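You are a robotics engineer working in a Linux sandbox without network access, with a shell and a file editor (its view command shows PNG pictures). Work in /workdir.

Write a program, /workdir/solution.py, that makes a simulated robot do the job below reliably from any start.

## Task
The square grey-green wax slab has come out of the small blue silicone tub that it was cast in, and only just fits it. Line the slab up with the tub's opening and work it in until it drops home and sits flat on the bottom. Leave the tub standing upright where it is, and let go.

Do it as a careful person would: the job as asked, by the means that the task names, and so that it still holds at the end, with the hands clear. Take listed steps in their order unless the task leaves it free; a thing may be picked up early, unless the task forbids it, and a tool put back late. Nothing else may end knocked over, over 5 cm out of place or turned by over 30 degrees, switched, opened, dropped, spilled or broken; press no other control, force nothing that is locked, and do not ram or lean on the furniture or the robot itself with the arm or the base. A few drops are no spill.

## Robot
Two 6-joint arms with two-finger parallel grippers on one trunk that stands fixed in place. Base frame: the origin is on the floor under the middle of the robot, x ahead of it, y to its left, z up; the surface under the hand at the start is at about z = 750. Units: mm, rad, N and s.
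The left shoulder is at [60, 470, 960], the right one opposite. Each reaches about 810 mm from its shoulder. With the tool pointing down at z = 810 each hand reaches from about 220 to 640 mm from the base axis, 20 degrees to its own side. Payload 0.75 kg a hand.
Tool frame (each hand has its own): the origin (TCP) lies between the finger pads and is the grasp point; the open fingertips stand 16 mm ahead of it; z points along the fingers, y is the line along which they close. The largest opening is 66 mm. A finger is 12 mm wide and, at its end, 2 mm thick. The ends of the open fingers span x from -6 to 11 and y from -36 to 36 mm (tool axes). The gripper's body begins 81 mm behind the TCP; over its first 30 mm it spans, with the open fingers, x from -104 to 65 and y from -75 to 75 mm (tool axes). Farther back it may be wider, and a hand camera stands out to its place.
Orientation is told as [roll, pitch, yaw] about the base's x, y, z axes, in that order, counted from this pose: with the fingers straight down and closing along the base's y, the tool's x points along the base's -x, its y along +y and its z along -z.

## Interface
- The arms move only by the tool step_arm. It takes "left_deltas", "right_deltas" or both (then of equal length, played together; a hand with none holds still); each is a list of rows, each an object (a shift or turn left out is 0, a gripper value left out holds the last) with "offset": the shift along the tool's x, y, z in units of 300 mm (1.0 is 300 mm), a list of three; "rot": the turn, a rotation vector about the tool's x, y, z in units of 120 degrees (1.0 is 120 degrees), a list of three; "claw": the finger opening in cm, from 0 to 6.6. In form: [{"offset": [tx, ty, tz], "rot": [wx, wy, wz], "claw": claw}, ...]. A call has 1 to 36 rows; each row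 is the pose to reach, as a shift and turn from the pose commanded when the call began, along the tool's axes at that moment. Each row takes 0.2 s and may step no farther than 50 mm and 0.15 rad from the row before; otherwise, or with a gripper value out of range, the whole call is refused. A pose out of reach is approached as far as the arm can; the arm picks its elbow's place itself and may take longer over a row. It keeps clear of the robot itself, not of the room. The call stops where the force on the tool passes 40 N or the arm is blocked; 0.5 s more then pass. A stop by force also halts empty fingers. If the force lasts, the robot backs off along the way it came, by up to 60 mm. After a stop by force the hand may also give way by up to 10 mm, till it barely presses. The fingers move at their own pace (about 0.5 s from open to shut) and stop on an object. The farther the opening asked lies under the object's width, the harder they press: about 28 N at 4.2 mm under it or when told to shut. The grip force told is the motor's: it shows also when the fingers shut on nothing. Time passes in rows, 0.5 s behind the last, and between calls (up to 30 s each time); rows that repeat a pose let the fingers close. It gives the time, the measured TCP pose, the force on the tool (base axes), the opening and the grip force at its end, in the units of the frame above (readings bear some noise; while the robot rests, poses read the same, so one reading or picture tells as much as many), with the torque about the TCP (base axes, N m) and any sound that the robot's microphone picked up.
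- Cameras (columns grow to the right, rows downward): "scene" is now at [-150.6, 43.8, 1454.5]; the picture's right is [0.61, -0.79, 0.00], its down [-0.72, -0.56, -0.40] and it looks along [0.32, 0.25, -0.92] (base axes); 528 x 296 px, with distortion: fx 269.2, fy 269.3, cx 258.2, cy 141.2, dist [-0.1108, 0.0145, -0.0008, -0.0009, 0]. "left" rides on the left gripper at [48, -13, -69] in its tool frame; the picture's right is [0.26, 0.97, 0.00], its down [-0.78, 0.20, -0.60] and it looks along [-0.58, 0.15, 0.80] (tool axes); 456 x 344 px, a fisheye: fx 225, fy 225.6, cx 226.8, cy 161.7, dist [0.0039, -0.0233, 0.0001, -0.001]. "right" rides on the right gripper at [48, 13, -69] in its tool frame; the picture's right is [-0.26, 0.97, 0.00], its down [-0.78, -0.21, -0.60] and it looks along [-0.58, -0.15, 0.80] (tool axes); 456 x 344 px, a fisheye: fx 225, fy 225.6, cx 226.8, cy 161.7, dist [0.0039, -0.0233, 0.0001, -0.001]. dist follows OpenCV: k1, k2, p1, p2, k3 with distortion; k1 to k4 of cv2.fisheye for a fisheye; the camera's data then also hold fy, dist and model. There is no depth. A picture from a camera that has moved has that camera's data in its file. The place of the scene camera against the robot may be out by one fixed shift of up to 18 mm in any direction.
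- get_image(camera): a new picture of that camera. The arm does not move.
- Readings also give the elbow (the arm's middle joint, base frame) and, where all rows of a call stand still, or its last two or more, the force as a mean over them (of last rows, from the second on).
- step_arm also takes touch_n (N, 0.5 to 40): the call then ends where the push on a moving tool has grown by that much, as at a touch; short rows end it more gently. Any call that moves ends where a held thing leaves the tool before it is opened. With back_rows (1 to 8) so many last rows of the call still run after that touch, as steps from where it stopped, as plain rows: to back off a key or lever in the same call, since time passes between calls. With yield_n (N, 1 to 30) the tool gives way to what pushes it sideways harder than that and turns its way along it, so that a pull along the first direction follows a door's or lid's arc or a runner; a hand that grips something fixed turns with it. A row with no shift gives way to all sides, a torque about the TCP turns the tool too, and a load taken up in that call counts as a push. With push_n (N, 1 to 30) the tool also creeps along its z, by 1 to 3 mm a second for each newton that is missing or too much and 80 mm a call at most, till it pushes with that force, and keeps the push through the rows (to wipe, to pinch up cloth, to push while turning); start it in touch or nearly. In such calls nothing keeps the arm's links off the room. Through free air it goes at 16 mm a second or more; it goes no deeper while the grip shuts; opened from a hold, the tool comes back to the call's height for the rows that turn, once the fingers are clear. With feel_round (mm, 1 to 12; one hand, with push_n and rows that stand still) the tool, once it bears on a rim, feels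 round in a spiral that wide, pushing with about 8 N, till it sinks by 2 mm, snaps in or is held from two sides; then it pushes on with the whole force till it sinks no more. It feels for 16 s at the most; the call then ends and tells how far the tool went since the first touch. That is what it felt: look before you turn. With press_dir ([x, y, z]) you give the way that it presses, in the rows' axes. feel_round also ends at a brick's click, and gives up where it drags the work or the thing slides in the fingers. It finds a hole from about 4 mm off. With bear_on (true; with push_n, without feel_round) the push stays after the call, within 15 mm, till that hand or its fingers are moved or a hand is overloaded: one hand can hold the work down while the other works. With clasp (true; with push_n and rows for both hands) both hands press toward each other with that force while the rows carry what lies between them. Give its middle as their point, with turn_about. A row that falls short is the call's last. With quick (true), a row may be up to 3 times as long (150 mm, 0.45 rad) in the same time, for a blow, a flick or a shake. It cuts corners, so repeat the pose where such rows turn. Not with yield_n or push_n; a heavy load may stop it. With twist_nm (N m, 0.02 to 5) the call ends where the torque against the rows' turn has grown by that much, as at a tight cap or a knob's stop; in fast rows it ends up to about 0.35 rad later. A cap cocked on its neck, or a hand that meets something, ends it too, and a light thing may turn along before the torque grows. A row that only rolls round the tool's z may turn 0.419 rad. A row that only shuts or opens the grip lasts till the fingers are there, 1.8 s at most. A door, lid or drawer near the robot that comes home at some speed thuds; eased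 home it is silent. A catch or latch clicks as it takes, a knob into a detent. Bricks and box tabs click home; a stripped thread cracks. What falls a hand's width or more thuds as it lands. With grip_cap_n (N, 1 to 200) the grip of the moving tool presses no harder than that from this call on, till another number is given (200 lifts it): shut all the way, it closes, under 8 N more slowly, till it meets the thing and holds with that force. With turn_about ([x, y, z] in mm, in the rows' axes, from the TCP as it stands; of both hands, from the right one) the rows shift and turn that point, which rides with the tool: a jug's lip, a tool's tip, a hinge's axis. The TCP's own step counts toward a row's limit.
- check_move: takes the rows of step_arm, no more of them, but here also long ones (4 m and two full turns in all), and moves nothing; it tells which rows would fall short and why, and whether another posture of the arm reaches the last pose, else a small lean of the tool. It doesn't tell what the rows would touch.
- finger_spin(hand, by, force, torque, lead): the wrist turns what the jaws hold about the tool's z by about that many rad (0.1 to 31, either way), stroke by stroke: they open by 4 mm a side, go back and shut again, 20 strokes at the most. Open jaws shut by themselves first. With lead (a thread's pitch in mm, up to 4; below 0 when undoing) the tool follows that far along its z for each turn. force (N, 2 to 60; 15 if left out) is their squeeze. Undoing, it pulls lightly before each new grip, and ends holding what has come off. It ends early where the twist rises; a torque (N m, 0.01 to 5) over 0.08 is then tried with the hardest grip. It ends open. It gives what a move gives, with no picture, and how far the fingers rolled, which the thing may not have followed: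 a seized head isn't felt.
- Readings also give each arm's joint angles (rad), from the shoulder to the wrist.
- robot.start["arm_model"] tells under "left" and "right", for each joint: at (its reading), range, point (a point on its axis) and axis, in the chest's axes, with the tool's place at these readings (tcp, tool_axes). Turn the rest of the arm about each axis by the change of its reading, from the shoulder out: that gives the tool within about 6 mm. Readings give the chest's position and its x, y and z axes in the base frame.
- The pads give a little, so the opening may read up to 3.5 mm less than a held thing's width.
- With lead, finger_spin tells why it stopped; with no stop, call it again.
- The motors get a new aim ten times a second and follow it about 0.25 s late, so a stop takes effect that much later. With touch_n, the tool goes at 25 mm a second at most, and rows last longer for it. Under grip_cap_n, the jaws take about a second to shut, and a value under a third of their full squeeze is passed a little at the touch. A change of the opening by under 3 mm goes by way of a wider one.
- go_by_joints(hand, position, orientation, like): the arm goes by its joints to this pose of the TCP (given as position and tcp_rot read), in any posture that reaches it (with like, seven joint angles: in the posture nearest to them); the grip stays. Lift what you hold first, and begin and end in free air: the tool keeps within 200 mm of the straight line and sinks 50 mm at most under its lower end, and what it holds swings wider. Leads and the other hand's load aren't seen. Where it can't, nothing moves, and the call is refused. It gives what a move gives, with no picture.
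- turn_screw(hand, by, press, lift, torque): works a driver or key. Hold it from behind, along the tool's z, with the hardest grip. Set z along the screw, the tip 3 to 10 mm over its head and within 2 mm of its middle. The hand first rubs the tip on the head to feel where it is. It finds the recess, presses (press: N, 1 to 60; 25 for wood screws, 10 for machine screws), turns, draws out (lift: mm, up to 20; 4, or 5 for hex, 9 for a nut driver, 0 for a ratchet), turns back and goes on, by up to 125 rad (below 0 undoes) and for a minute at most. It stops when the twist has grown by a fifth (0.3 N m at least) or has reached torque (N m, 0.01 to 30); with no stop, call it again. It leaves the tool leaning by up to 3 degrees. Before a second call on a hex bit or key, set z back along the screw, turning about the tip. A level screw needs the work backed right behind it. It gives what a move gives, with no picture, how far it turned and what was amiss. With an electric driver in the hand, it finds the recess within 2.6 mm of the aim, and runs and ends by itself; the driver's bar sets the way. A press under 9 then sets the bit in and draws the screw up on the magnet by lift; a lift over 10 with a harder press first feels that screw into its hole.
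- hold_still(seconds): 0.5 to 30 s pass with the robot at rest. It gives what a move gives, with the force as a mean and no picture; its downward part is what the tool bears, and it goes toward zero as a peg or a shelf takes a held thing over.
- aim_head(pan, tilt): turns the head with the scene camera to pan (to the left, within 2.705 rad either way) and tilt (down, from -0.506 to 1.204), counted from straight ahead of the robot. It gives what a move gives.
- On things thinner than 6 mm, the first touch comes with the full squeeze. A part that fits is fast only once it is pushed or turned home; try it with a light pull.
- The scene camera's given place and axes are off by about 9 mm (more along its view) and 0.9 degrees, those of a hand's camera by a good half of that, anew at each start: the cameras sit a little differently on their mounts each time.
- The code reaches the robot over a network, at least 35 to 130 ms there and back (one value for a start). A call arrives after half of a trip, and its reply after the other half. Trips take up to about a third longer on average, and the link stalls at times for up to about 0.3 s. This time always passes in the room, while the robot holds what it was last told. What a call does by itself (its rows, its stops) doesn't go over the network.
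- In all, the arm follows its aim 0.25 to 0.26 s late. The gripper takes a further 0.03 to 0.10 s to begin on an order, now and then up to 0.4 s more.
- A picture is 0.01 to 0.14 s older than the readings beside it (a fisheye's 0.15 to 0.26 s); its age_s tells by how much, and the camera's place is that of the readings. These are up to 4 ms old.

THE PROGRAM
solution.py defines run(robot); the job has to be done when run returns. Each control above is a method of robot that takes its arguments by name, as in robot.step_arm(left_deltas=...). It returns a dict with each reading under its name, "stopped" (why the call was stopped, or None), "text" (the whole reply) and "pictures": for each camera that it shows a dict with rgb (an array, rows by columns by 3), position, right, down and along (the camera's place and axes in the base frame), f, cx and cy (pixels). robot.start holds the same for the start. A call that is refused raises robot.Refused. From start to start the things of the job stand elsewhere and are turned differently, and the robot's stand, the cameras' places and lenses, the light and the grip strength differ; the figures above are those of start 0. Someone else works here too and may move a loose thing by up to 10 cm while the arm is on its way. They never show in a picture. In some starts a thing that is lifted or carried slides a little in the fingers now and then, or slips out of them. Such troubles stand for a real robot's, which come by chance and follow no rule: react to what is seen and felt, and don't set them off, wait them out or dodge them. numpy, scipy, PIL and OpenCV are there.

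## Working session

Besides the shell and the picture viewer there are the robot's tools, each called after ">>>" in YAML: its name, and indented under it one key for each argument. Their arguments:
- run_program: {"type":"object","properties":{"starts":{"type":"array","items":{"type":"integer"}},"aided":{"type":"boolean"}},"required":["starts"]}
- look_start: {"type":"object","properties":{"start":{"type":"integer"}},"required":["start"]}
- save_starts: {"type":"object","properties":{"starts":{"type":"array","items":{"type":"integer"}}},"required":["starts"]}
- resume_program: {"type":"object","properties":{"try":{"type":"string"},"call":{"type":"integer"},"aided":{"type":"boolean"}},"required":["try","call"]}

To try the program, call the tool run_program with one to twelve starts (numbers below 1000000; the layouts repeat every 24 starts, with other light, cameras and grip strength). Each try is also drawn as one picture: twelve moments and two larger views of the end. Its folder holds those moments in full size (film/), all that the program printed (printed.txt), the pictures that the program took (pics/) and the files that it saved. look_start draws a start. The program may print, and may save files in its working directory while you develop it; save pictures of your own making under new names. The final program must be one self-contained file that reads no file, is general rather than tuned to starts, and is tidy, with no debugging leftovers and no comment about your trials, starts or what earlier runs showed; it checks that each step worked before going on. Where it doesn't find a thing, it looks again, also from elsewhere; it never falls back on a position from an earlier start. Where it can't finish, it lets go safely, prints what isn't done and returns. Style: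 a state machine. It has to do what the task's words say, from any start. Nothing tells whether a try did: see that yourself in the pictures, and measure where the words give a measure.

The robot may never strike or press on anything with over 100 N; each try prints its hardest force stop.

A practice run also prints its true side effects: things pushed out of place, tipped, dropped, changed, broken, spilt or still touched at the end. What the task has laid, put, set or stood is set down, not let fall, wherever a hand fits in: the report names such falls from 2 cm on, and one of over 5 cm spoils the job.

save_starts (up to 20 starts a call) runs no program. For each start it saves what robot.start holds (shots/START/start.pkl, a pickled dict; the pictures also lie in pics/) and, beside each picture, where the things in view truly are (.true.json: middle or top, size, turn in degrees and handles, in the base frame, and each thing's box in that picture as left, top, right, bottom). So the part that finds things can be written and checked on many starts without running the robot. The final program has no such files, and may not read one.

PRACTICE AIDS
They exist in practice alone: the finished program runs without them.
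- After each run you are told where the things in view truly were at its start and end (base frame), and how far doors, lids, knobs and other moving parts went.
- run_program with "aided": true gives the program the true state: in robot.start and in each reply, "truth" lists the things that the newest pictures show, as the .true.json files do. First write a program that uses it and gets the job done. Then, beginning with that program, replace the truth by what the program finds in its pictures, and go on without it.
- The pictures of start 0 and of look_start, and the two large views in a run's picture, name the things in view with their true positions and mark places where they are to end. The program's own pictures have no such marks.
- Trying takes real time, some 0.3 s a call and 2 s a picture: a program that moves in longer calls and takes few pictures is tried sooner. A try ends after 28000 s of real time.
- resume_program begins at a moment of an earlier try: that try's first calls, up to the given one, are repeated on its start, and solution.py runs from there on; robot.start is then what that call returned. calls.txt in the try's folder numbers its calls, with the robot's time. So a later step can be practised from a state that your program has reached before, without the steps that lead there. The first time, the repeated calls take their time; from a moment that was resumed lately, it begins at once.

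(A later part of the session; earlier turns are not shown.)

View /workdir/z.png

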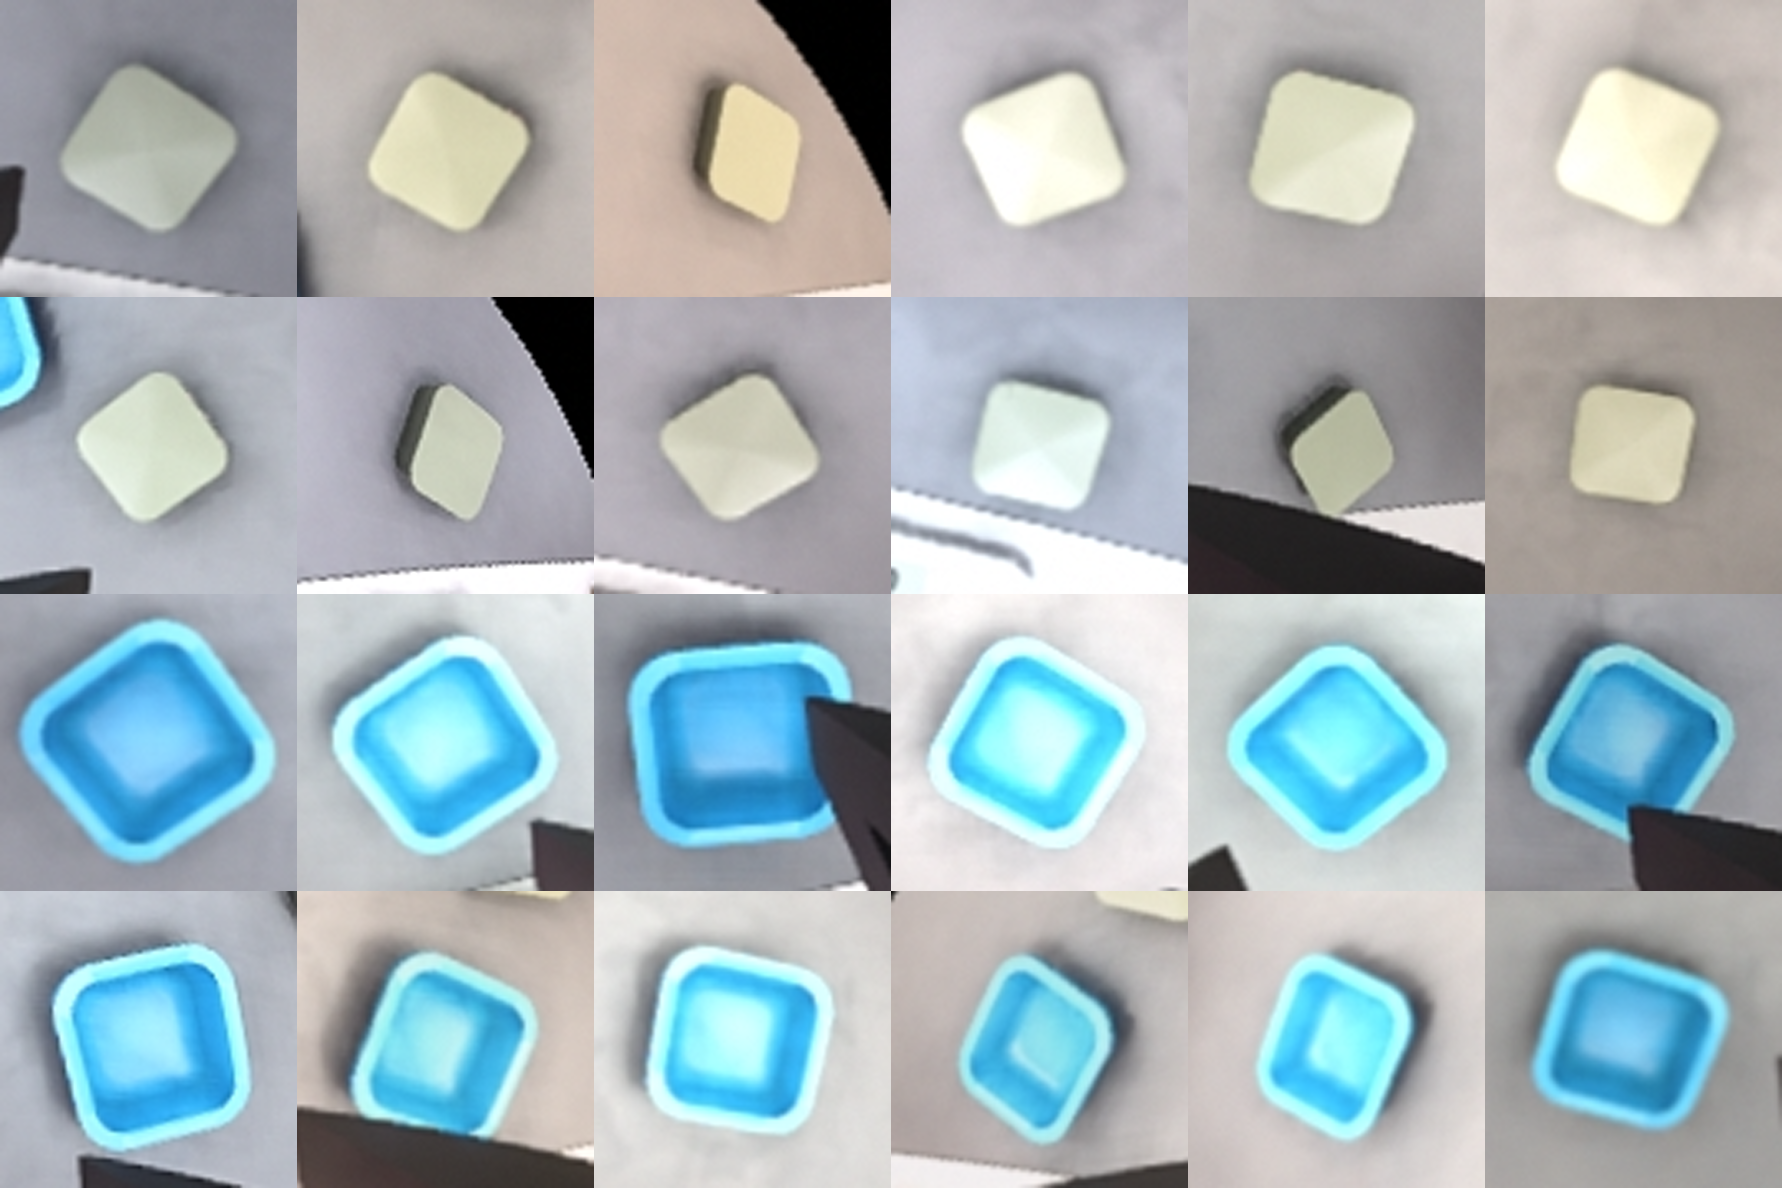

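```bash
cd /workdir; cat > lib0.py <<'E'
import numpy as np, cv2, pickle, time
from scipy.spatial.transform import Rotation as Rot
DOWN=np.diag([-1.,1,-1])
def rpy(r): return Rot.from_euler('xyz',r).as_matrix()@DOWN
class B:
    def __init__(s,robot):
        s.r=robot; s.last=robot.start; s.log=[]; s.n=0
    def pose(s,h): return np.array(s.last[h+'_position']),rpy(s.last[h+'_tcp_rot'])
    def show(s,h,tag=''):
        l=s.last; print(tag,h,l['clock'],l[h+'_position'],np.round(np.degrees(l[h+'_tcp_rot']),1),l[h+'_ft_force'],l[h+'_finger_gap'],l[h+'_gripper_force'],l['stopped'],list(l.get('pictures',{})))
    def rel(s,h,d,w=(0,0,0),claw=None,step=30,hold=0,**k):
        p,R=s.pose(h); d=R.T@np.array(d,float); w=R.T@np.array(w,float)
        n=int(max(1,np.ceil(np.linalg.norm(d)/step),np.ceil(np.linalg.norm(w)/.12)))
        rows=[dict(offset=list(d*min(1,i/n)/300),rot=list(w*min(1,i/n)/np.radians(120))) for i in range(1,n+1+hold)]
        if claw is not None:
            for r in rows: r['claw']=claw
        s.last=s.r.step_arm(**{h+'_deltas':rows},**k); return s.last
    def go(s,h,P,R2,**k):
        p,R=s.pose(h); return s.rel(h,np.array(P)-p,Rot.from_matrix(R2@R.T).as_rotvec(),**k)
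    def pic(s,c,tag):
        o=s.r.get_image(camera=c); s.log.append((tag,c,o,dict(s.last,pictures=None))); return o
    def save(s): pickle.dump(s.log,open('log.pkl','wb'))
def truth(o,n):
    T=o['truth']; T=T['things'] if isinstance(T,dict) else T
    return [t for t in T if t['name']==n][0]
E
cat lib0.py > solution.py; cat >> solution.py <<'E'
def run(robot):
    b=B(robot)
    sl=truth(robot.start,'grey-green wax slab'); tb=truth(robot.start,'blue silicone tub')
    for h,t in(('left',sl),('right',tb)):
        c=np.array(t['centre']); yaw=np.radians((t['yaw']+45)%90-45)
        for z in(880,830,805):
            for i in range(2): b.go(h,[c[0],c[1],z],rpy([0,0,yaw])); b.show(h,'z%d'%z)
            o=b.pic(h,'z%d'%z)
        print(o.keys()); print(o['text']); print(b.last['text'])
        for dx in (40,80):
            b.go(h,[c[0],c[1],830],rpy([0,0,yaw]))
            b.go(h,[c[0]+dx*np.sin(yaw),c[1]-dx*np.cos(yaw),830],rpy([0,0,yaw])); b.show(h); b.pic(h,'side%d'%dx)
        b.go(h,[c[0],c[1],840],rpy([0,0,yaw])); b.show(h)
        for ax in range(3):
            for sg in(1,1,1,1,-1,-1,-1,-1):
                d=np.zeros(3); d[ax]=sg*1.5; b.rel(h,d); b.show(h,str(d))
        b.go(h,[c[0],c[1]+(100 if h=='left' else -100),940],rpy([0,0,0]))
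    b.save()
E
```

```text
(no output)
```

>>> run_program:
  starts: [15]
  aided: true

```text
start 15: the program ran to its end; ended at 64 s after 82 calls; force stops 0; side effects: none; picture: runs/003_start15/film.png
truly, at the start (base frame, mm): grey-green wax slab middle [364.0, 174.0, 759.0], turned -171.0 degrees; blue tub top [358.0, 55.0, 754.0], turned 3.0 degrees; blue silicone tub middle [358.0, 55.0, 764.0], turned 3.0 degrees; brown mailer box middle [602.0, 450.0, 763.0], turned -88.0 degrees; round candle glass middle [610.0, 310.0, 773.0], turned -90.0 degrees; tabbed wick middle [650.0, 365.0, 785.0], turned -90.0 degrees; seven-cup succulent mould middle [611.0, -13.0, 836.0], turned -80.0 degrees; tabbed wick middle [682.0, 377.0, 785.0], turned -90.0 degrees; tabbed wick middle [714.0, 389.0, 785.0], turned -90.0 degrees; round candle glass middle [700.0, 315.0, 773.0], turned -90.0 degrees; rubber stamp middle [710.0, 450.0, 789.0], turned -85.0 degrees; ink pad middle [650.0, 595.0, 758.0], turned -90.0 degrees; kitchen scale tare button middle [589.0, 120.0, 769.0], slid to -0.0 (shut 0.0, open 2.0); tool case lid middle [673.0, -25.0, 815.0], turned to -0.0 degrees (shut 0.0, open 100.0); kitchen scale middle [675.0, 175.0, 759.0], turned -90.0 degrees; pink heart mould middle [634.0, -191.0, 756.0], turned -87.0 degrees
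truly, at the end (base frame, mm): grey-green wax slab middle [364.0, 174.0, 759.0], turned -171.0 degrees; blue tub top [362.0, 19.0, 754.0], turned 19.0 degrees; blue silicone tub middle [362.0, 19.0, 764.0], turned 19.0 degrees; seven-cup succulent mould middle [611.0, -13.0, 836.0], turned -80.0 degrees; round candle glass middle [610.0, 310.0, 773.0], turned -90.0 degrees; kitchen scale tare button middle [589.0, 120.0, 769.0], slid to -0.0 (shut 0.0, open 2.0); tool case lid middle [673.0, -25.0, 815.0], turned to -0.0 degrees (shut 0.0, open 100.0); brown mailer box middle [602.0, 450.0, 763.0], turned -88.0 degrees; white tool case middle [673.0, -25.0, 778.0], turned -90.0 degrees; tabbed wick middle [682.0, 377.0, 785.0], turned -90.0 degrees; pink heart mould middle [634.0, -191.0, 756.0], turned -87.0 degrees; kitchen scale middle [675.0, 175.0, 759.0], turned -90.0 degrees; round candle glass middle [700.0, 315.0, 773.0], turned -90.0 degrees; tabbed wick middle [714.0, 389.0, 785.0], turned -90.0 degrees; rubber stamp middle [710.0, 450.0, 789.0], turned -85.0 degrees; plain white heart tealight middle [749.0, -103.0, 764.0], turned -90.0 degrees
truly, parts that move: kitchen scale tare button slides from 0 (shut) to 2 (open) mm: -0 at the start, -0 to -0 on the way, -0 at the end; tool case lid turns from 0 (shut) to 100 (open) degrees: -0 at the start, -0 to -0 on the way, -0 at the end
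] 66.4 0.1 None []
 right 44.1 [361.2, 51.1, 852.8] [ 0.8 -0.6  2.8] [-5.8, -10.9, -0.2] 66.4 0.0 None []
[1.5 0.  0. ] right 44.8 [362.7, 54.0, 859.1] [ 1.8 -1.2  2.8] [-4.5, -7.3, 2.3] 66.4 0.1 None []
[1.5 0.  0. ] right 45.6 [362.0, 52.9, 856.7] [ 1.3 -0.9  2.8] [-4.1, -4.5, 1.9] 66.4 0.0 None []
[1.5 0.  0. ] right 46.5 [362.6, 51.3, 854.5] [ 1.  -0.7  2.8] [-0.1, -1.0, 1.7] 66.4 0.0 None []
[1.5 0.  0. ] right 47.2 [363.8, 50.8, 852.9] [ 1.  -0.7  2.8] [-1.3, -0.2, 1.5] 66.4 0.1 None []
[-1.5  0.   0. ] right 48.0 [363.5, 50.0, 845.6] [ 0.5 -0.4  2.8] [1.5, 2.4, -2.9] 66.4 0.1 None []
[-1.5  0.   0. ] right 48.9 [362.1, 47.6, 835.0] [-0.4  0.2  2.8] [4.5, 5.1, -6.1] 66.4 0.1 None []
[-1.5  0.   0. ] right 49.6 [361.7, 48.2, 837.0] [-0.2  0.   2.8] [9.6, 15.1, -4.1] 66.4 0.0 None []
[-1.5  0.   0. ] right 50.4 [360.4, 48.4, 837.1] [-0.1  0.   2.8] [13.2, 21.9, -3.2] 66.4 0.1 None []
[0.  1.5 0. ] right 51.1 [359.3, 49.2, 837.1] [-0.1  0.   2.8] [5.8, 8.3, -4.7] 66.4 0.0 None []
[0.  1.5 0. ] right 51.9 [358.4, 49.8, 837.9] [-0.1  0.   2.8] [-1.3, -3.8, -6.8] 66.4 0.0 None []
[0.  1.5 0. ] right 52.7 [358.0, 49.9, 838.1] [-0.1  0.   2.8] [-2.1, -5.6, -7.3] 66.4 0.0 None []
[0.  1.5 0. ] right 53.4 [357.7, 51.0, 840.8] [ 0.1 -0.2  2.8] [-3.8, -7.0, -4.4] 66.4 0.1 None []
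[ 0.  -1.5  0. ] right 54.2 [357.6, 51.1, 841.2] [ 0.2 -0.2  2.8] [5.2, 7.3, -2.6] 66.4 0.1 None []
[ 0.  -1.5  0. ] right 55.1 [356.4, 48.6, 835.7] [-0.3  0.1  2.8] [15.4, 26.7, -3.2] 66.4 0.1 None []
[ 0.  -1.5  0. ] right 55.8 [356.3, 48.6, 836.9] [-0.1  0.   2.8] [16.2, 28.1, -2.4] 66.4 0.0 None []
[ 0.  -1.5  0. ] right 56.6 [355.4, 47.1, 837.4] [-0.1  0.   2.8] [16.3, 31.3, -1.4] 66.4 0.1 None []
[0.  0.  1.5] right 57.4 [355.5, 47.1, 837.8] [-0.1  0.   2.8] [-1.8, -2.2, -6.1] 66.4 0.0 None []
[0.  0.  1.5] right 58.1 [355.6, 47.1, 838.3] [-0.2  0.   2.8] [-2.6, -3.3, -6.9] 66.4 0.1 None []
[0.  0.  1.5] right 58.9 [355.7, 47.5, 840.6] [-0.2  0.   2.8] [-5.1, -8.0, -6.3] 66.4 0.0 None []
[0.  0.  1.5] right 59.7 [356.3, 47.0, 841.5] [-0.1  0.   2.8] [1.7, 4.7, -6.2] 66.4 0.1 None []
[ 0.   0.  -1.5] right 60.4 [356.4, 47.0, 842.1] [-0.1  0.   2.8] [-5.6, -8.6, -6.4] 66.4 0.0 None []
[ 0.   0.  -1.5] right 61.2 [356.5, 47.0, 842.5] [-0.1  0.   2.8] [3.0, 5.3, -3.3] 66.4 0.1 None []
[ 0.   0.  -1.5] right 62.0 [356.7, 47.5, 842.7] [ 0.  -0.1  2.8] [5.7, 10.2, -2.6] 66.4 0.1 None []
[ 0.   0.  -1.5] right 62.7 [356.8, 47.2, 839.5] [ 0.1 -0.2  2.8] [16.5, 27.7, -1.3] 66.4 0.0 None []
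```

```bash
cd /workdir; ls runs/003_start15 runs/003_start15/pics; head -c 9000 runs/003_start15/printed.txt; head -20 runs/003_start15/calls.txt
```

```text
runs/003_start15:
calls.txt
film
film.png
log.pkl
pics
printed.txt
solution.py

runs/003_start15/pics:
000_left.json
000_left.png
000_right.json
000_right.png
000_scene.json
000_scene.png
003_left.json
003_left.png
006_left.json
006_left.png
010_left.json
010_left.png
013_left.json
013_left.png
017_left.json
017_left.png
050_right.json
050_right.png
053_right.json
053_right.png
057_right.json
057_right.png
060_right.json
060_right.png
064_right.json
064_right.png
z880 left 2.4 [366.6, 176.5, 883.1] [0.5 0.1 8.7] [-9.7, 10.4, 2.2] 65.7 0.1 None []
z880 left 3.1 [367.1, 170.5, 882.6] [-0.5 -0.7  9.2] [3.4, -1.3, 5.9] 65.7 0.0 None []
z830 left 4.2 [363.4, 173.9, 832.6] [-0.2 -0.4  9.2] [3.0, -1.9, 5.2] 65.7 0.0 None []
z830 left 4.9 [361.8, 174.5, 827.3] [0.2 0.3 8.6] [-2.0, 0.4, 5.1] 65.7 0.0 None []
z805 left 5.8 [364.9, 172.5, 805.3] [-0.1 -0.2  8.9] [3.2, -3.2, 5.7] 65.7 0.1 None []
z805 left 6.5 [363.3, 174.1, 803.1] [0.1 0.  9.2] [2.7, -4.0, 3.6] 65.7 0.0 None []
dict_keys(['stopped', 'text', 'taken', 'truth', 'pictures'])
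taken
clock: 6.5
left_position: [363.3, 174.1, 803.1]
left_tcp_rot: [0.002, 0.0, 0.161]
left_ft_force: [2.7, -4.0, 3.6]
left_ft_torque: [0.01, 0.0, 0.0]
left_finger_gap: 65.7
left_gripper_force: 0.0
left_joint angles: [0.773, 0.494, 0.0, 1.777, 0.0, 0.873, 0.934]
left_elbow: [199.6, 334.8, 1196.8]
right_position: [347.5, -67.7, 1006.5]
right_tcp_rot: [-0.014, 0.007, 0.002]
right_ft_force: [4.5, 6.4, 3.0]
right_ft_torque: [-0.15, 0.24, 0.0]
right_finger_gap: 66.4
right_gripper_force: 0.0
right_joint angles: [0.951, 0.508, 0.0, 1.019, -0.002, 1.63, 0.949]
right_elbow: [176.4, -308.5, 1191.3]
left joints allow a turn about the tool's z of: [4.014, -2.094]
chest position: [0.1, 0.0, 959.9]
chest axes: [[1.0, 0.0, 0.0], [0.0, 1.0, 0.0], [0.0, 0.0, 1.0]]
head pan, tilt: [0.461, 0.942]
 left 8.3 [373.6, 135.6, 846.4] [-1.5 -0.9  8.7] [-9.8, 11.4, -0.6] 65.7 0.1 None []
 left 10.5 [375.9, 98.6, 842.3] [-0.8 -0.7  8.9] [-10.0, 13.6, 0.1] 65.7 0.0 None []
 left 11.8 [364.2, 168.7, 830.9] [0.9 0.4 9.2] [11.8, -11.8, -3.8] 65.7 0.0 None []
[1.5 0.  0. ] left 12.5 [364.2, 170.9, 830.3] [0.9 0.5 9.2] [10.0, -10.5, -4.1] 65.7 0.0 None []
[1.5 0.  0. ] left 13.3 [365.3, 172.0, 830.7] [0.9 0.5 9.2] [-1.3, 0.4, -4.4] 65.7 0.1 None []
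[1.5 0.  0. ] left 14.1 [367.1, 172.3, 831.9] [0.8 0.5 9.2] [-5.3, 4.3, -5.0] 65.7 0.1 None []
[1.5 0.  0. ] left 14.8 [368.5, 172.5, 832.8] [0.7 0.4 9.1] [-3.1, 2.2, -3.6] 65.7 0.1 None []
[-1.5  0.   0. ] left 15.6 [368.9, 172.7, 833.0] [0.7 0.4 9.1] [-0.1, -1.0, -3.1] 65.7 0.1 None []
[-1.5  0.   0. ] left 16.4 [368.9, 172.6, 833.1] [0.7 0.4 9.1] [8.0, -6.9, -2.1] 65.7 0.0 None []
[-1.5  0.   0. ] left 17.1 [368.2, 172.0, 833.1] [0.7 0.4 9.1] [9.7, -7.1, -2.2] 65.7 0.1 None []
[-1.5  0.   0. ] left 17.9 [366.9, 172.1, 832.2] [0.8 0.5 9.1] [11.5, -10.2, -2.0] 65.7 0.1 None []
[0.  1.5 0. ] left 18.6 [365.9, 173.2, 831.6] [0.9 0.6 9.1] [10.5, -10.1, -2.9] 65.7 0.0 None []
[0.  1.5 0. ] left 19.4 [364.7, 174.4, 830.3] [1.  0.7 9.1] [12.5, -10.8, -3.5] 65.7 0.1 None []
[0.  1.5 0. ] left 20.2 [364.3, 175.2, 829.8] [1.1 0.7 9.1] [10.9, -12.0, -4.6] 65.7 0.1 None []
[0.  1.5 0. ] left 20.9 [364.2, 176.1, 830.4] [1.1 0.7 9.2] [11.1, -13.0, -4.4] 65.7 0.0 None []
[ 0.  -1.5  0. ] left 21.7 [364.1, 176.3, 830.2] [1.1 0.7 9.2] [11.4, -12.1, -4.2] 65.7 0.0 None []
[ 0.  -1.5  0. ] left 22.5 [364.1, 176.4, 830.3] [1.  0.7 9.2] [6.0, -4.3, -4.5] 65.7 0.0 None []
[ 0.  -1.5  0. ] left 23.2 [364.1, 176.2, 830.5] [1.  0.7 9.2] [0.9, -0.4, -4.3] 65.7 0.0 None []
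[ 0.  -1.5  0. ] left 24.0 [363.3, 175.0, 830.8] [1.  0.7 9.1] [-2.6, 3.0, -4.6] 65.7 0.1 None []
[0.  0.  1.5] left 24.8 [363.9, 174.2, 831.6] [0.9 0.6 9.1] [-5.0, 5.4, -6.0] 65.7 0.1 None []
[0.  0.  1.5] left 25.5 [363.7, 174.1, 832.3] [1.  0.7 9.1] [-3.6, 4.7, -5.7] 65.7 0.1 None []
[0.  0.  1.5] left 26.3 [363.3, 174.3, 832.6] [1.1 0.8 9.1] [-1.1, 1.6, -7.5] 65.7 0.1 None []
[0.  0.  1.5] left 27.1 [362.7, 174.7, 833.2] [1.3 0.9 9.1] [0.2, 1.2, -8.4] 65.7 0.1 None []
[ 0.   0.  -1.5] left 27.8 [362.9, 174.5, 833.5] [1.3 0.9 9.1] [-0.3, 1.9, -6.9] 65.7 0.0 None []
[ 0.   0.  -1.5] left 28.6 [362.5, 173.8, 833.6] [1.2 0.9 9.1] [1.5, 0.0, -4.4] 65.7 0.0 None []
[ 0.   0.  -1.5] left 29.4 [362.9, 173.4, 833.8] [1.1 0.8 9.1] [-1.0, 1.4, -3.7] 65.7 0.0 None []
[ 0.   0.  -1.5] left 30.1 [363.6, 172.9, 833.8] [0.9 0.6 9.1] [-3.1, 3.3, -2.6] 65.7 0.0 None []
z880 right 33.8 [357.1, 40.7, 900.7] [ 0.4 -0.2  2.6] [-4.1, -7.4, 1.8] 66.4 0.1 None []
z880 right 34.5 [357.1, 40.7, 895.1] [0.1 0.  2.6] [1.3, -0.2, 2.3] 66.4 0.1 None []
z830 right 35.8 [358.9, 54.2, 836.1] [ 0.6 -0.3  2.9] [1.9, 1.6, 4.1] 66.4 0.1 None []
z830 right 36.5 [358.7, 54.1, 835.0] [ 0.5 -0.3  2.9] [1.1, 0.9, 4.9] 66.4 0.0 None []
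z805 right 37.5 [355.3, 51.4, 792.8] [-0.6  0.4  3. ] [9.9, 15.8, 0.0] 66.4 0.0 None []
z805 right 38.3 [357.3, 55.5, 806.5] [ 0.1 -0.1  3. ] [-7.1, -11.5, -1.3] 66.4 0.0 None []
dict_keys(['stopped', 'text', 'taken', 'truth', 'pictures'])
taken
clock: 38.3
left_position: [365.2, 275.7, 937.2]
left_tcp_rot: [-0.012, 0.0, 0.0]
left_ft_force: [8.4, -5.0, -1.8]
left_ft_torque: [-0.06, -0.27, -0.01]
left_finger_gap: 65.7
left_gripper_force: 0.0
left_joint angles: [0.56, 0.084, 0.0, 1.888, 0.012, 1.164, 0.555]
left_elbow: [130.2, 421.7, 1254.0]
right_position: [357.3, 55.5, 806.5]
right_tcp_rot: [0.002, -0.001, 0.052]
right_ft_force: [-7.1, -11.5, -1.3]
right_ft_torque: [0.24, -0.24, -0.02]
right_finger_gap: 66.4
right_gripper_force: 0.0
right_joint angles: [1.056, 1.246, 0.0, 0.302, 0.002, 1.592, 1.002]
right_elbow: [209.3, -204.4, 998.8]
right joints allow a turn about the tool's z of: [0.0, 0.0]
chest position: [0.1, 0.0, 959.9]
chest axes: [[1.0, 0.0, 0.0], [0.0, 1.0, 0.0], [0.0, 0.0, 1.0]]
head pan, tilt: [0.461, 0.942]
 right 40.1 [357.4, 12.2, 813.3] [-1.5  1.   3.2] [16.3, 27.6, -3.5] 66.4 0.1 None []
 right 42.7 [356.4, -27.0, 811.0] [-2.   1.3  2.9] [13.8, 20.8, -4.4] 66.4 0.1 None []
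 right 44.1 [361.2, 51.1, 852.8] [ 0.8 -0.6  2.8] [-5.8, -10.9, -0.2] 66.4 0.0 None []
[1.5 0.  0. ] right 44.8 [362.7, 54.0, 859.1] [ 1.8 -1.2  2.8] [-4.5, -7.3, 2.3] 66.4 0.1 None []
[1.5 0.  0. ] right 45.6 [362.0, 52.9, 856.7] [ 1.3 -0.9  2.8] [-4.1, -4.5, 1.9] 66.4 0.0 None []
[1.5 0.  0. ] right 46.5 [362.6, 51.3, 854.5] [ 1.  -0.7  2.8] [-0.1, -1.0, 1.7] 66.4 0.0 None []
[1.5 0.  0. ] right 47.2 [363.8, 50.8, 852.9] [ 1.  -0.7  2.8] [-1.3, -0.2, 1.5] 66.4 0.1 None []
[-1.5  0.   0. ] right 48.0 [363.5, 50.0, 845.6] [ 0.5 -0.4  2.8] [1.5, 2.4, -2.9] 66.4 0.1 None []
[-1.5  0.   0. ] right 48.9 [362.1, 47.6, 835.0] [-0.4  0.2  2.8] [4.5, 5.1, -6.1] 66.4 0.1 None []
[-1.5  0.   0. ] right 49.6 [361.7, 48.2, 837.0] [-0.2  0.   2.8] [9.6, 15.1, -4.1] 66.4 0.0 None []
[-1.5  0.   0. ] right 50.4 [360.4, 48.4, 837.1] [-0.1  0.   2.8] [13.2, 21.9, -3.2] 66.4 0.1 None []
[0.  1.5 0. ] right 51.1 [359.3, 49.2, 837.1] [-0.1  0.   2.8] [5.8, 8.3, -4.7] 66.4 0.0 None []
[0.  1.5 0. ] right 51.9 [358.4, 49.8, 837.9] [-0.1  0.   2.8] [-1.3, -3.8, -6.8] 66.4 0.0 None []
[0.  1.5 0. ] right 52.7 [358.0, 49.9, 838.1] [-0.1  0.   2.8] [-2.1, -5.6, -7.3] 66.4 0.0 None []
[0.  1.5 0. ] right 53.4 [357.7, 51.0, 840.8] [ 0.1 -0.2  2.8] [-3.8, -7.0, -4.4] 66.4 0.1 None []
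[ 0.  -1.5  0. ] right 54.2 [357.6, 51.1, 841.2] [ 0.2 -0.2  2.8] [5.2, 7.3, -2.6] 66.4 0.1 None []
[ 0.  -1.5  0. ] right 55.1 [356.4, 48.6, 835.7] [-0.3  0.1  2.8] [15.4, 26.7, -3.2] 66.4 0.1 None []
[ 0.  -1.5  0. ] right 55.8 [356.3, 48.6, 836.9] [-0.1  0.   2.8] [16.2, 28.1, -2.4] 66.4 0.0 None []
[ 0.  -1.5  0. ] right 56.6 [355.4, 47.1, 837.4] [-0.1  0.   2.8] [16.3, 31.3, -1.4] 66.4 0.1 None []
[0.  0.  1.5] right 57.4 [355.5, 47.1, 837.8] [-0.1  0.   2.8] [-1.8, -2.2, -6.1] 66.4 0.0 None []
[0.  0.  1.5] right 58.1 [355.6, 47.1, 838.3] [-0.2  0.   2.8] [-2.6, -3.3, -6.9] 66.4 0.1 None []
[0.  0.  1.5] right 58.9 [355.7, 47.5, 840.6] [-0.2  0.   2.8] [-5.1, -8.0, -6.3] 66.4 0.0 None []
[0.  0.  1.5] right 59.7 [356.3, 47.0, 841.5] [-0.1  0.   2.8] [1.7, 4.7, -6.2] 66.4 0.1 None []
[ 0.   0.  -1.5] right 60.4 [356.4, 47.0, 842.1] [-0.1  0.   2.8] [-5.6, -8.6, -6.4] 66.4 0.0 None []
[ 0.   0.  -1.5] right 61.2 [356.5, 47.0, 842.5] [-0.1  0.   2.8] [3.0, 5.3, -3.3] 66.4 0.1 None []
[ 0.   0.  -1.5] right 62.0 [356.7, 47.5, 842.7] [ 0.  -0.1  2.8] [5.7, 10.2, -2.6] 66.4 0.1 None []
[ 0.   0.  -1.5] right 62.7 [356.8, 47.2, 839.5] [ 0.1 -0.2  2.8] [16.5, 27.7, -1.3] 66.4 0.0 None []
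1 2.4 s step_arm
2 3.1 s step_arm
3 3.2 s get_image
4 4.2 s step_arm
5 4.9 s step_arm
6 5.0 s get_image
7 5.8 s step_arm
8 6.5 s step_arm
9 6.6 s get_image
10 7.4 s step_arm
11 8.3 s step_arm
12 8.4 s get_image
13 9.4 s step_arm
14 10.5 s step_arm
15 10.6 s get_image
16 11.8 s step_arm
17 12.5 s step_arm
18 13.3 s step_arm
19 14.1 s step_arm
20 14.8 s step_arm
```

View /workdir/runs/003_start15/film.png

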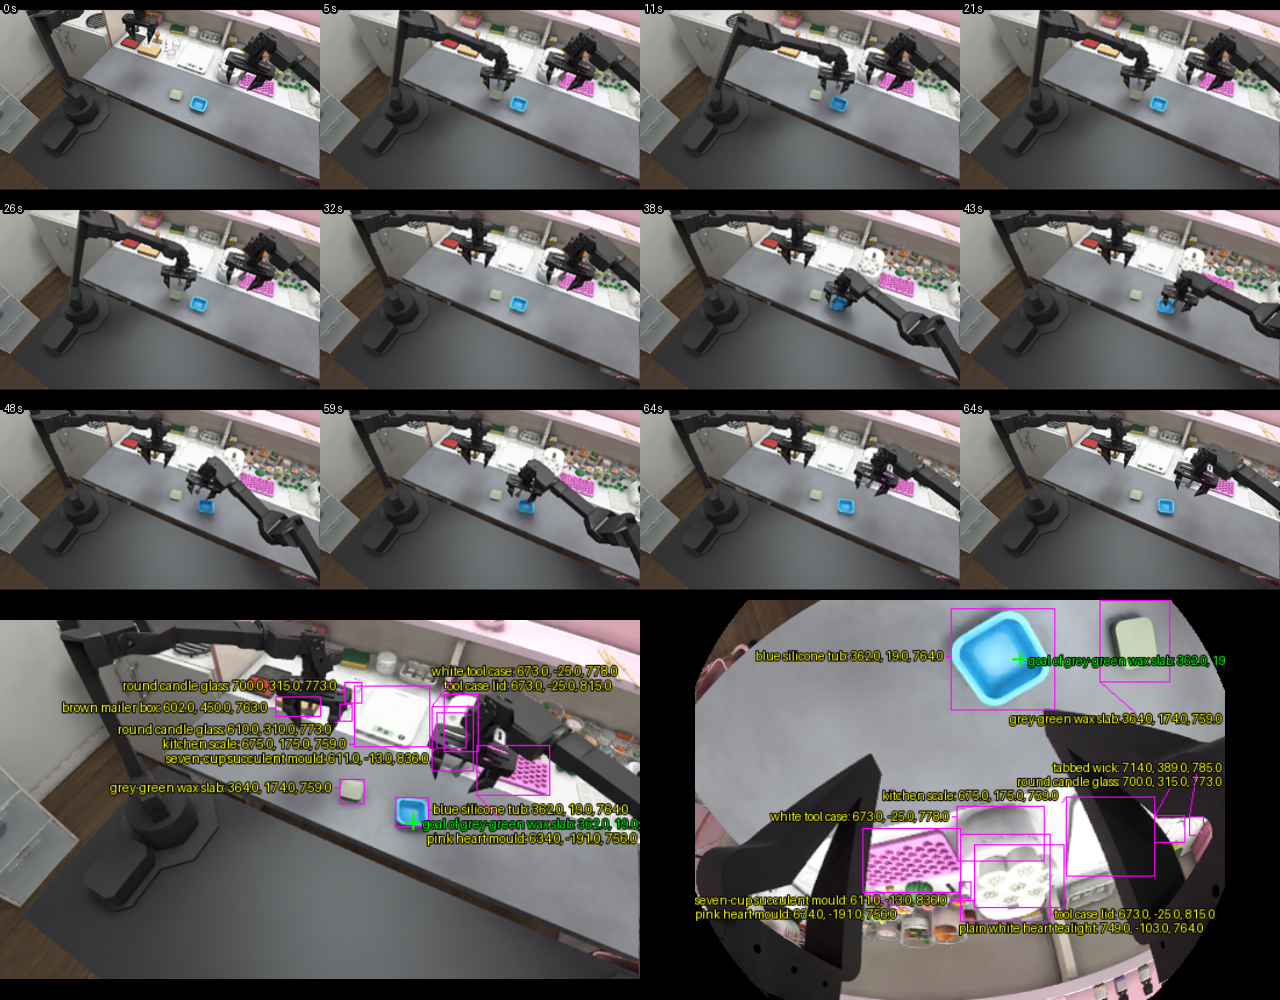

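```bash
cd /workdir; cat > mont.py <<'E'
import sys,glob,cv2,numpy as np,os
def mont(files,out,n=4,sc=1.0):
    ims=[]
    for f in files:
        im=cv2.imread(f); im=cv2.resize(im,(int(456*sc),int(344*sc)),interpolation=cv2.INTER_CUBIC if sc>1 else cv2.INTER_AREA)
        cv2.putText(im,os.path.basename(f)[:-4],(3,14),0,.5,(0,255,255),1); ims.append(im)
    while len(ims)%n: ims.append(np.zeros_like(ims[0]))
    cv2.imwrite(out,np.vstack([np.hstack(ims[i:i+n]) for i in range(0,len(ims),n)]))
if __name__=='__main__':
    fs=[f for f in sorted(glob.glob(sys.argv[1]+'/pics/*.png')) if not os.path.basename(f).startswith('000')]
    a=int(sys.argv[2]) if len(sys.argv)>2 else 0; b=int(sys.argv[3]) if len(sys.argv)>3 else 99
    print(len(fs)); mont(fs[a:b],'m.png',int(sys.argv[4]) if len(sys.argv)>4 else 4,float(sys.argv[5]) if len(sys.argv)>5 else 1)
E
python3 mont.py runs/003_start15
```

```text
10
```

View /workdir/m.png

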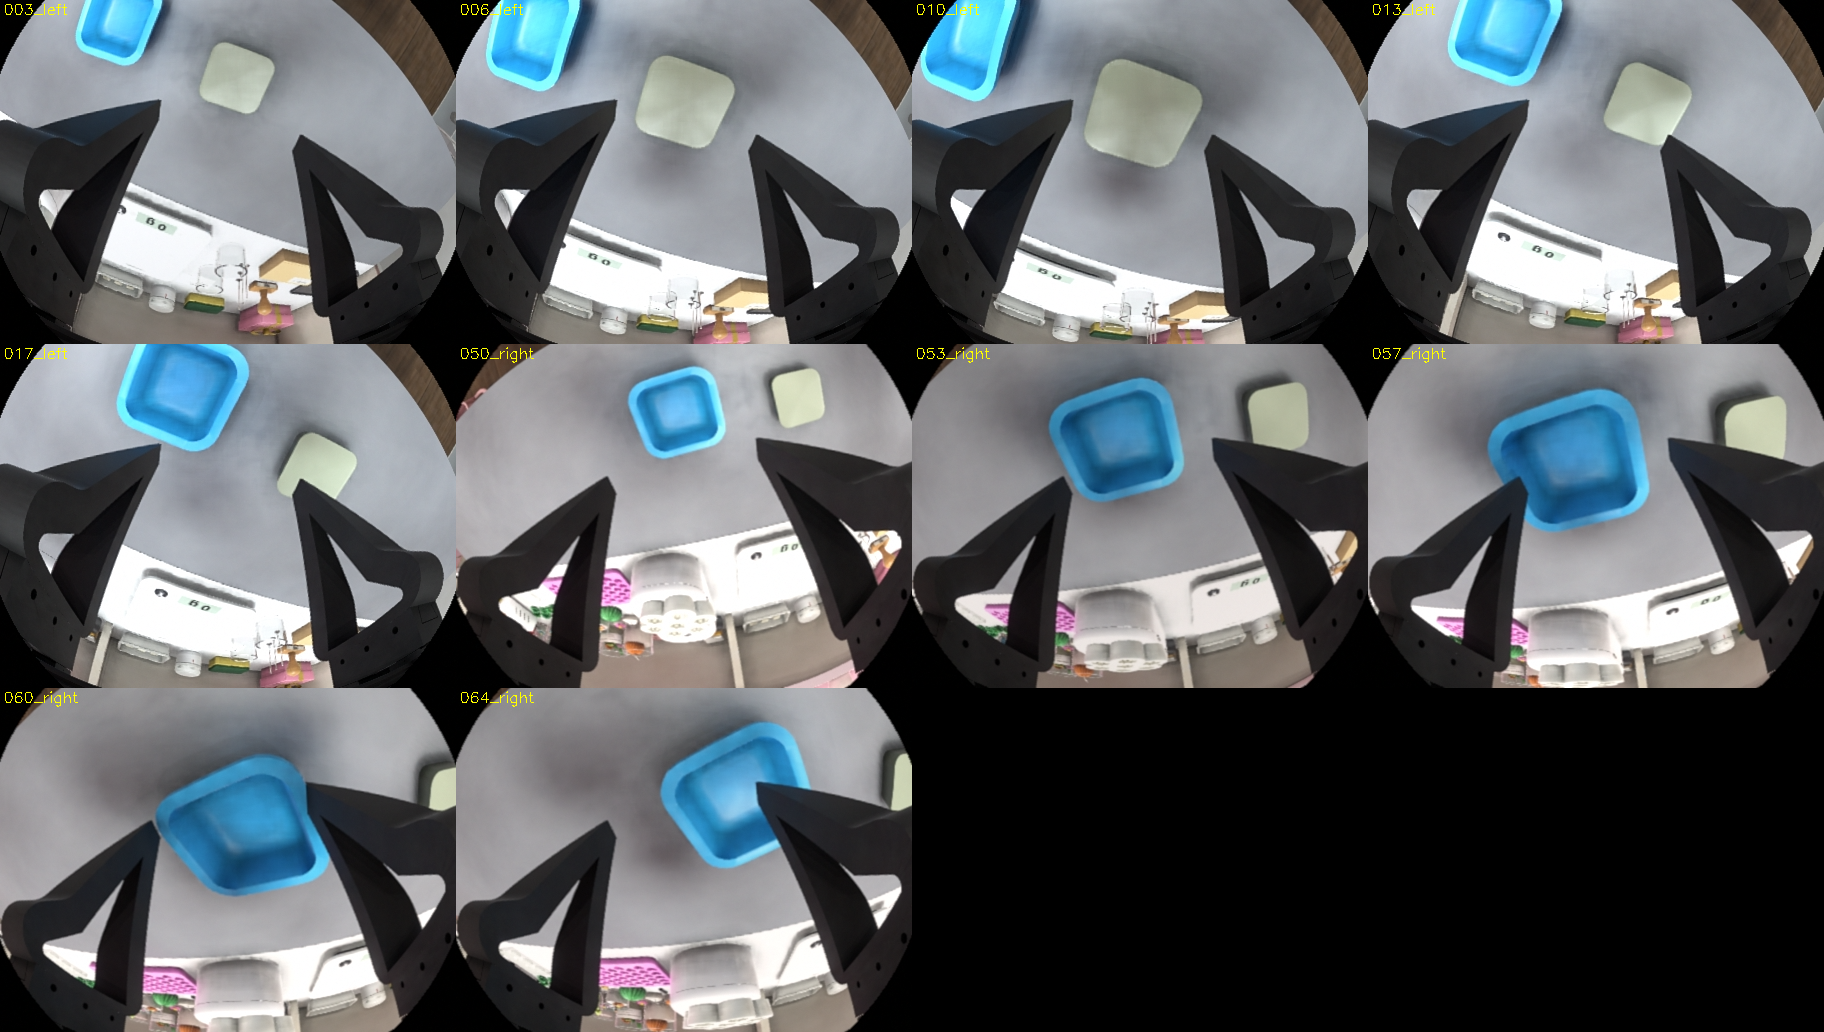

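```bash
cd /workdir; python3 -c "
import cv2,numpy as np
d='runs/003_start15/pics/'
def c(f,x,y,w,h,s): return cv2.resize(cv2.imread(d+f)[y:y+h,x:x+w],None,fx=s,fy=s,interpolation=cv2.INTER_CUBIC)
a=np.hstack([c('010_left.png',140,20,200,170,4),c('057_right.png',100,30,200,170,4)])
b=np.hstack([c('057_right.png',256,0,200,170,4),c('010_left.png',0,0,200,170,4)])
cv2.imwrite('z.png',np.vstack([a,b]))"
```

```text
(no output)
```

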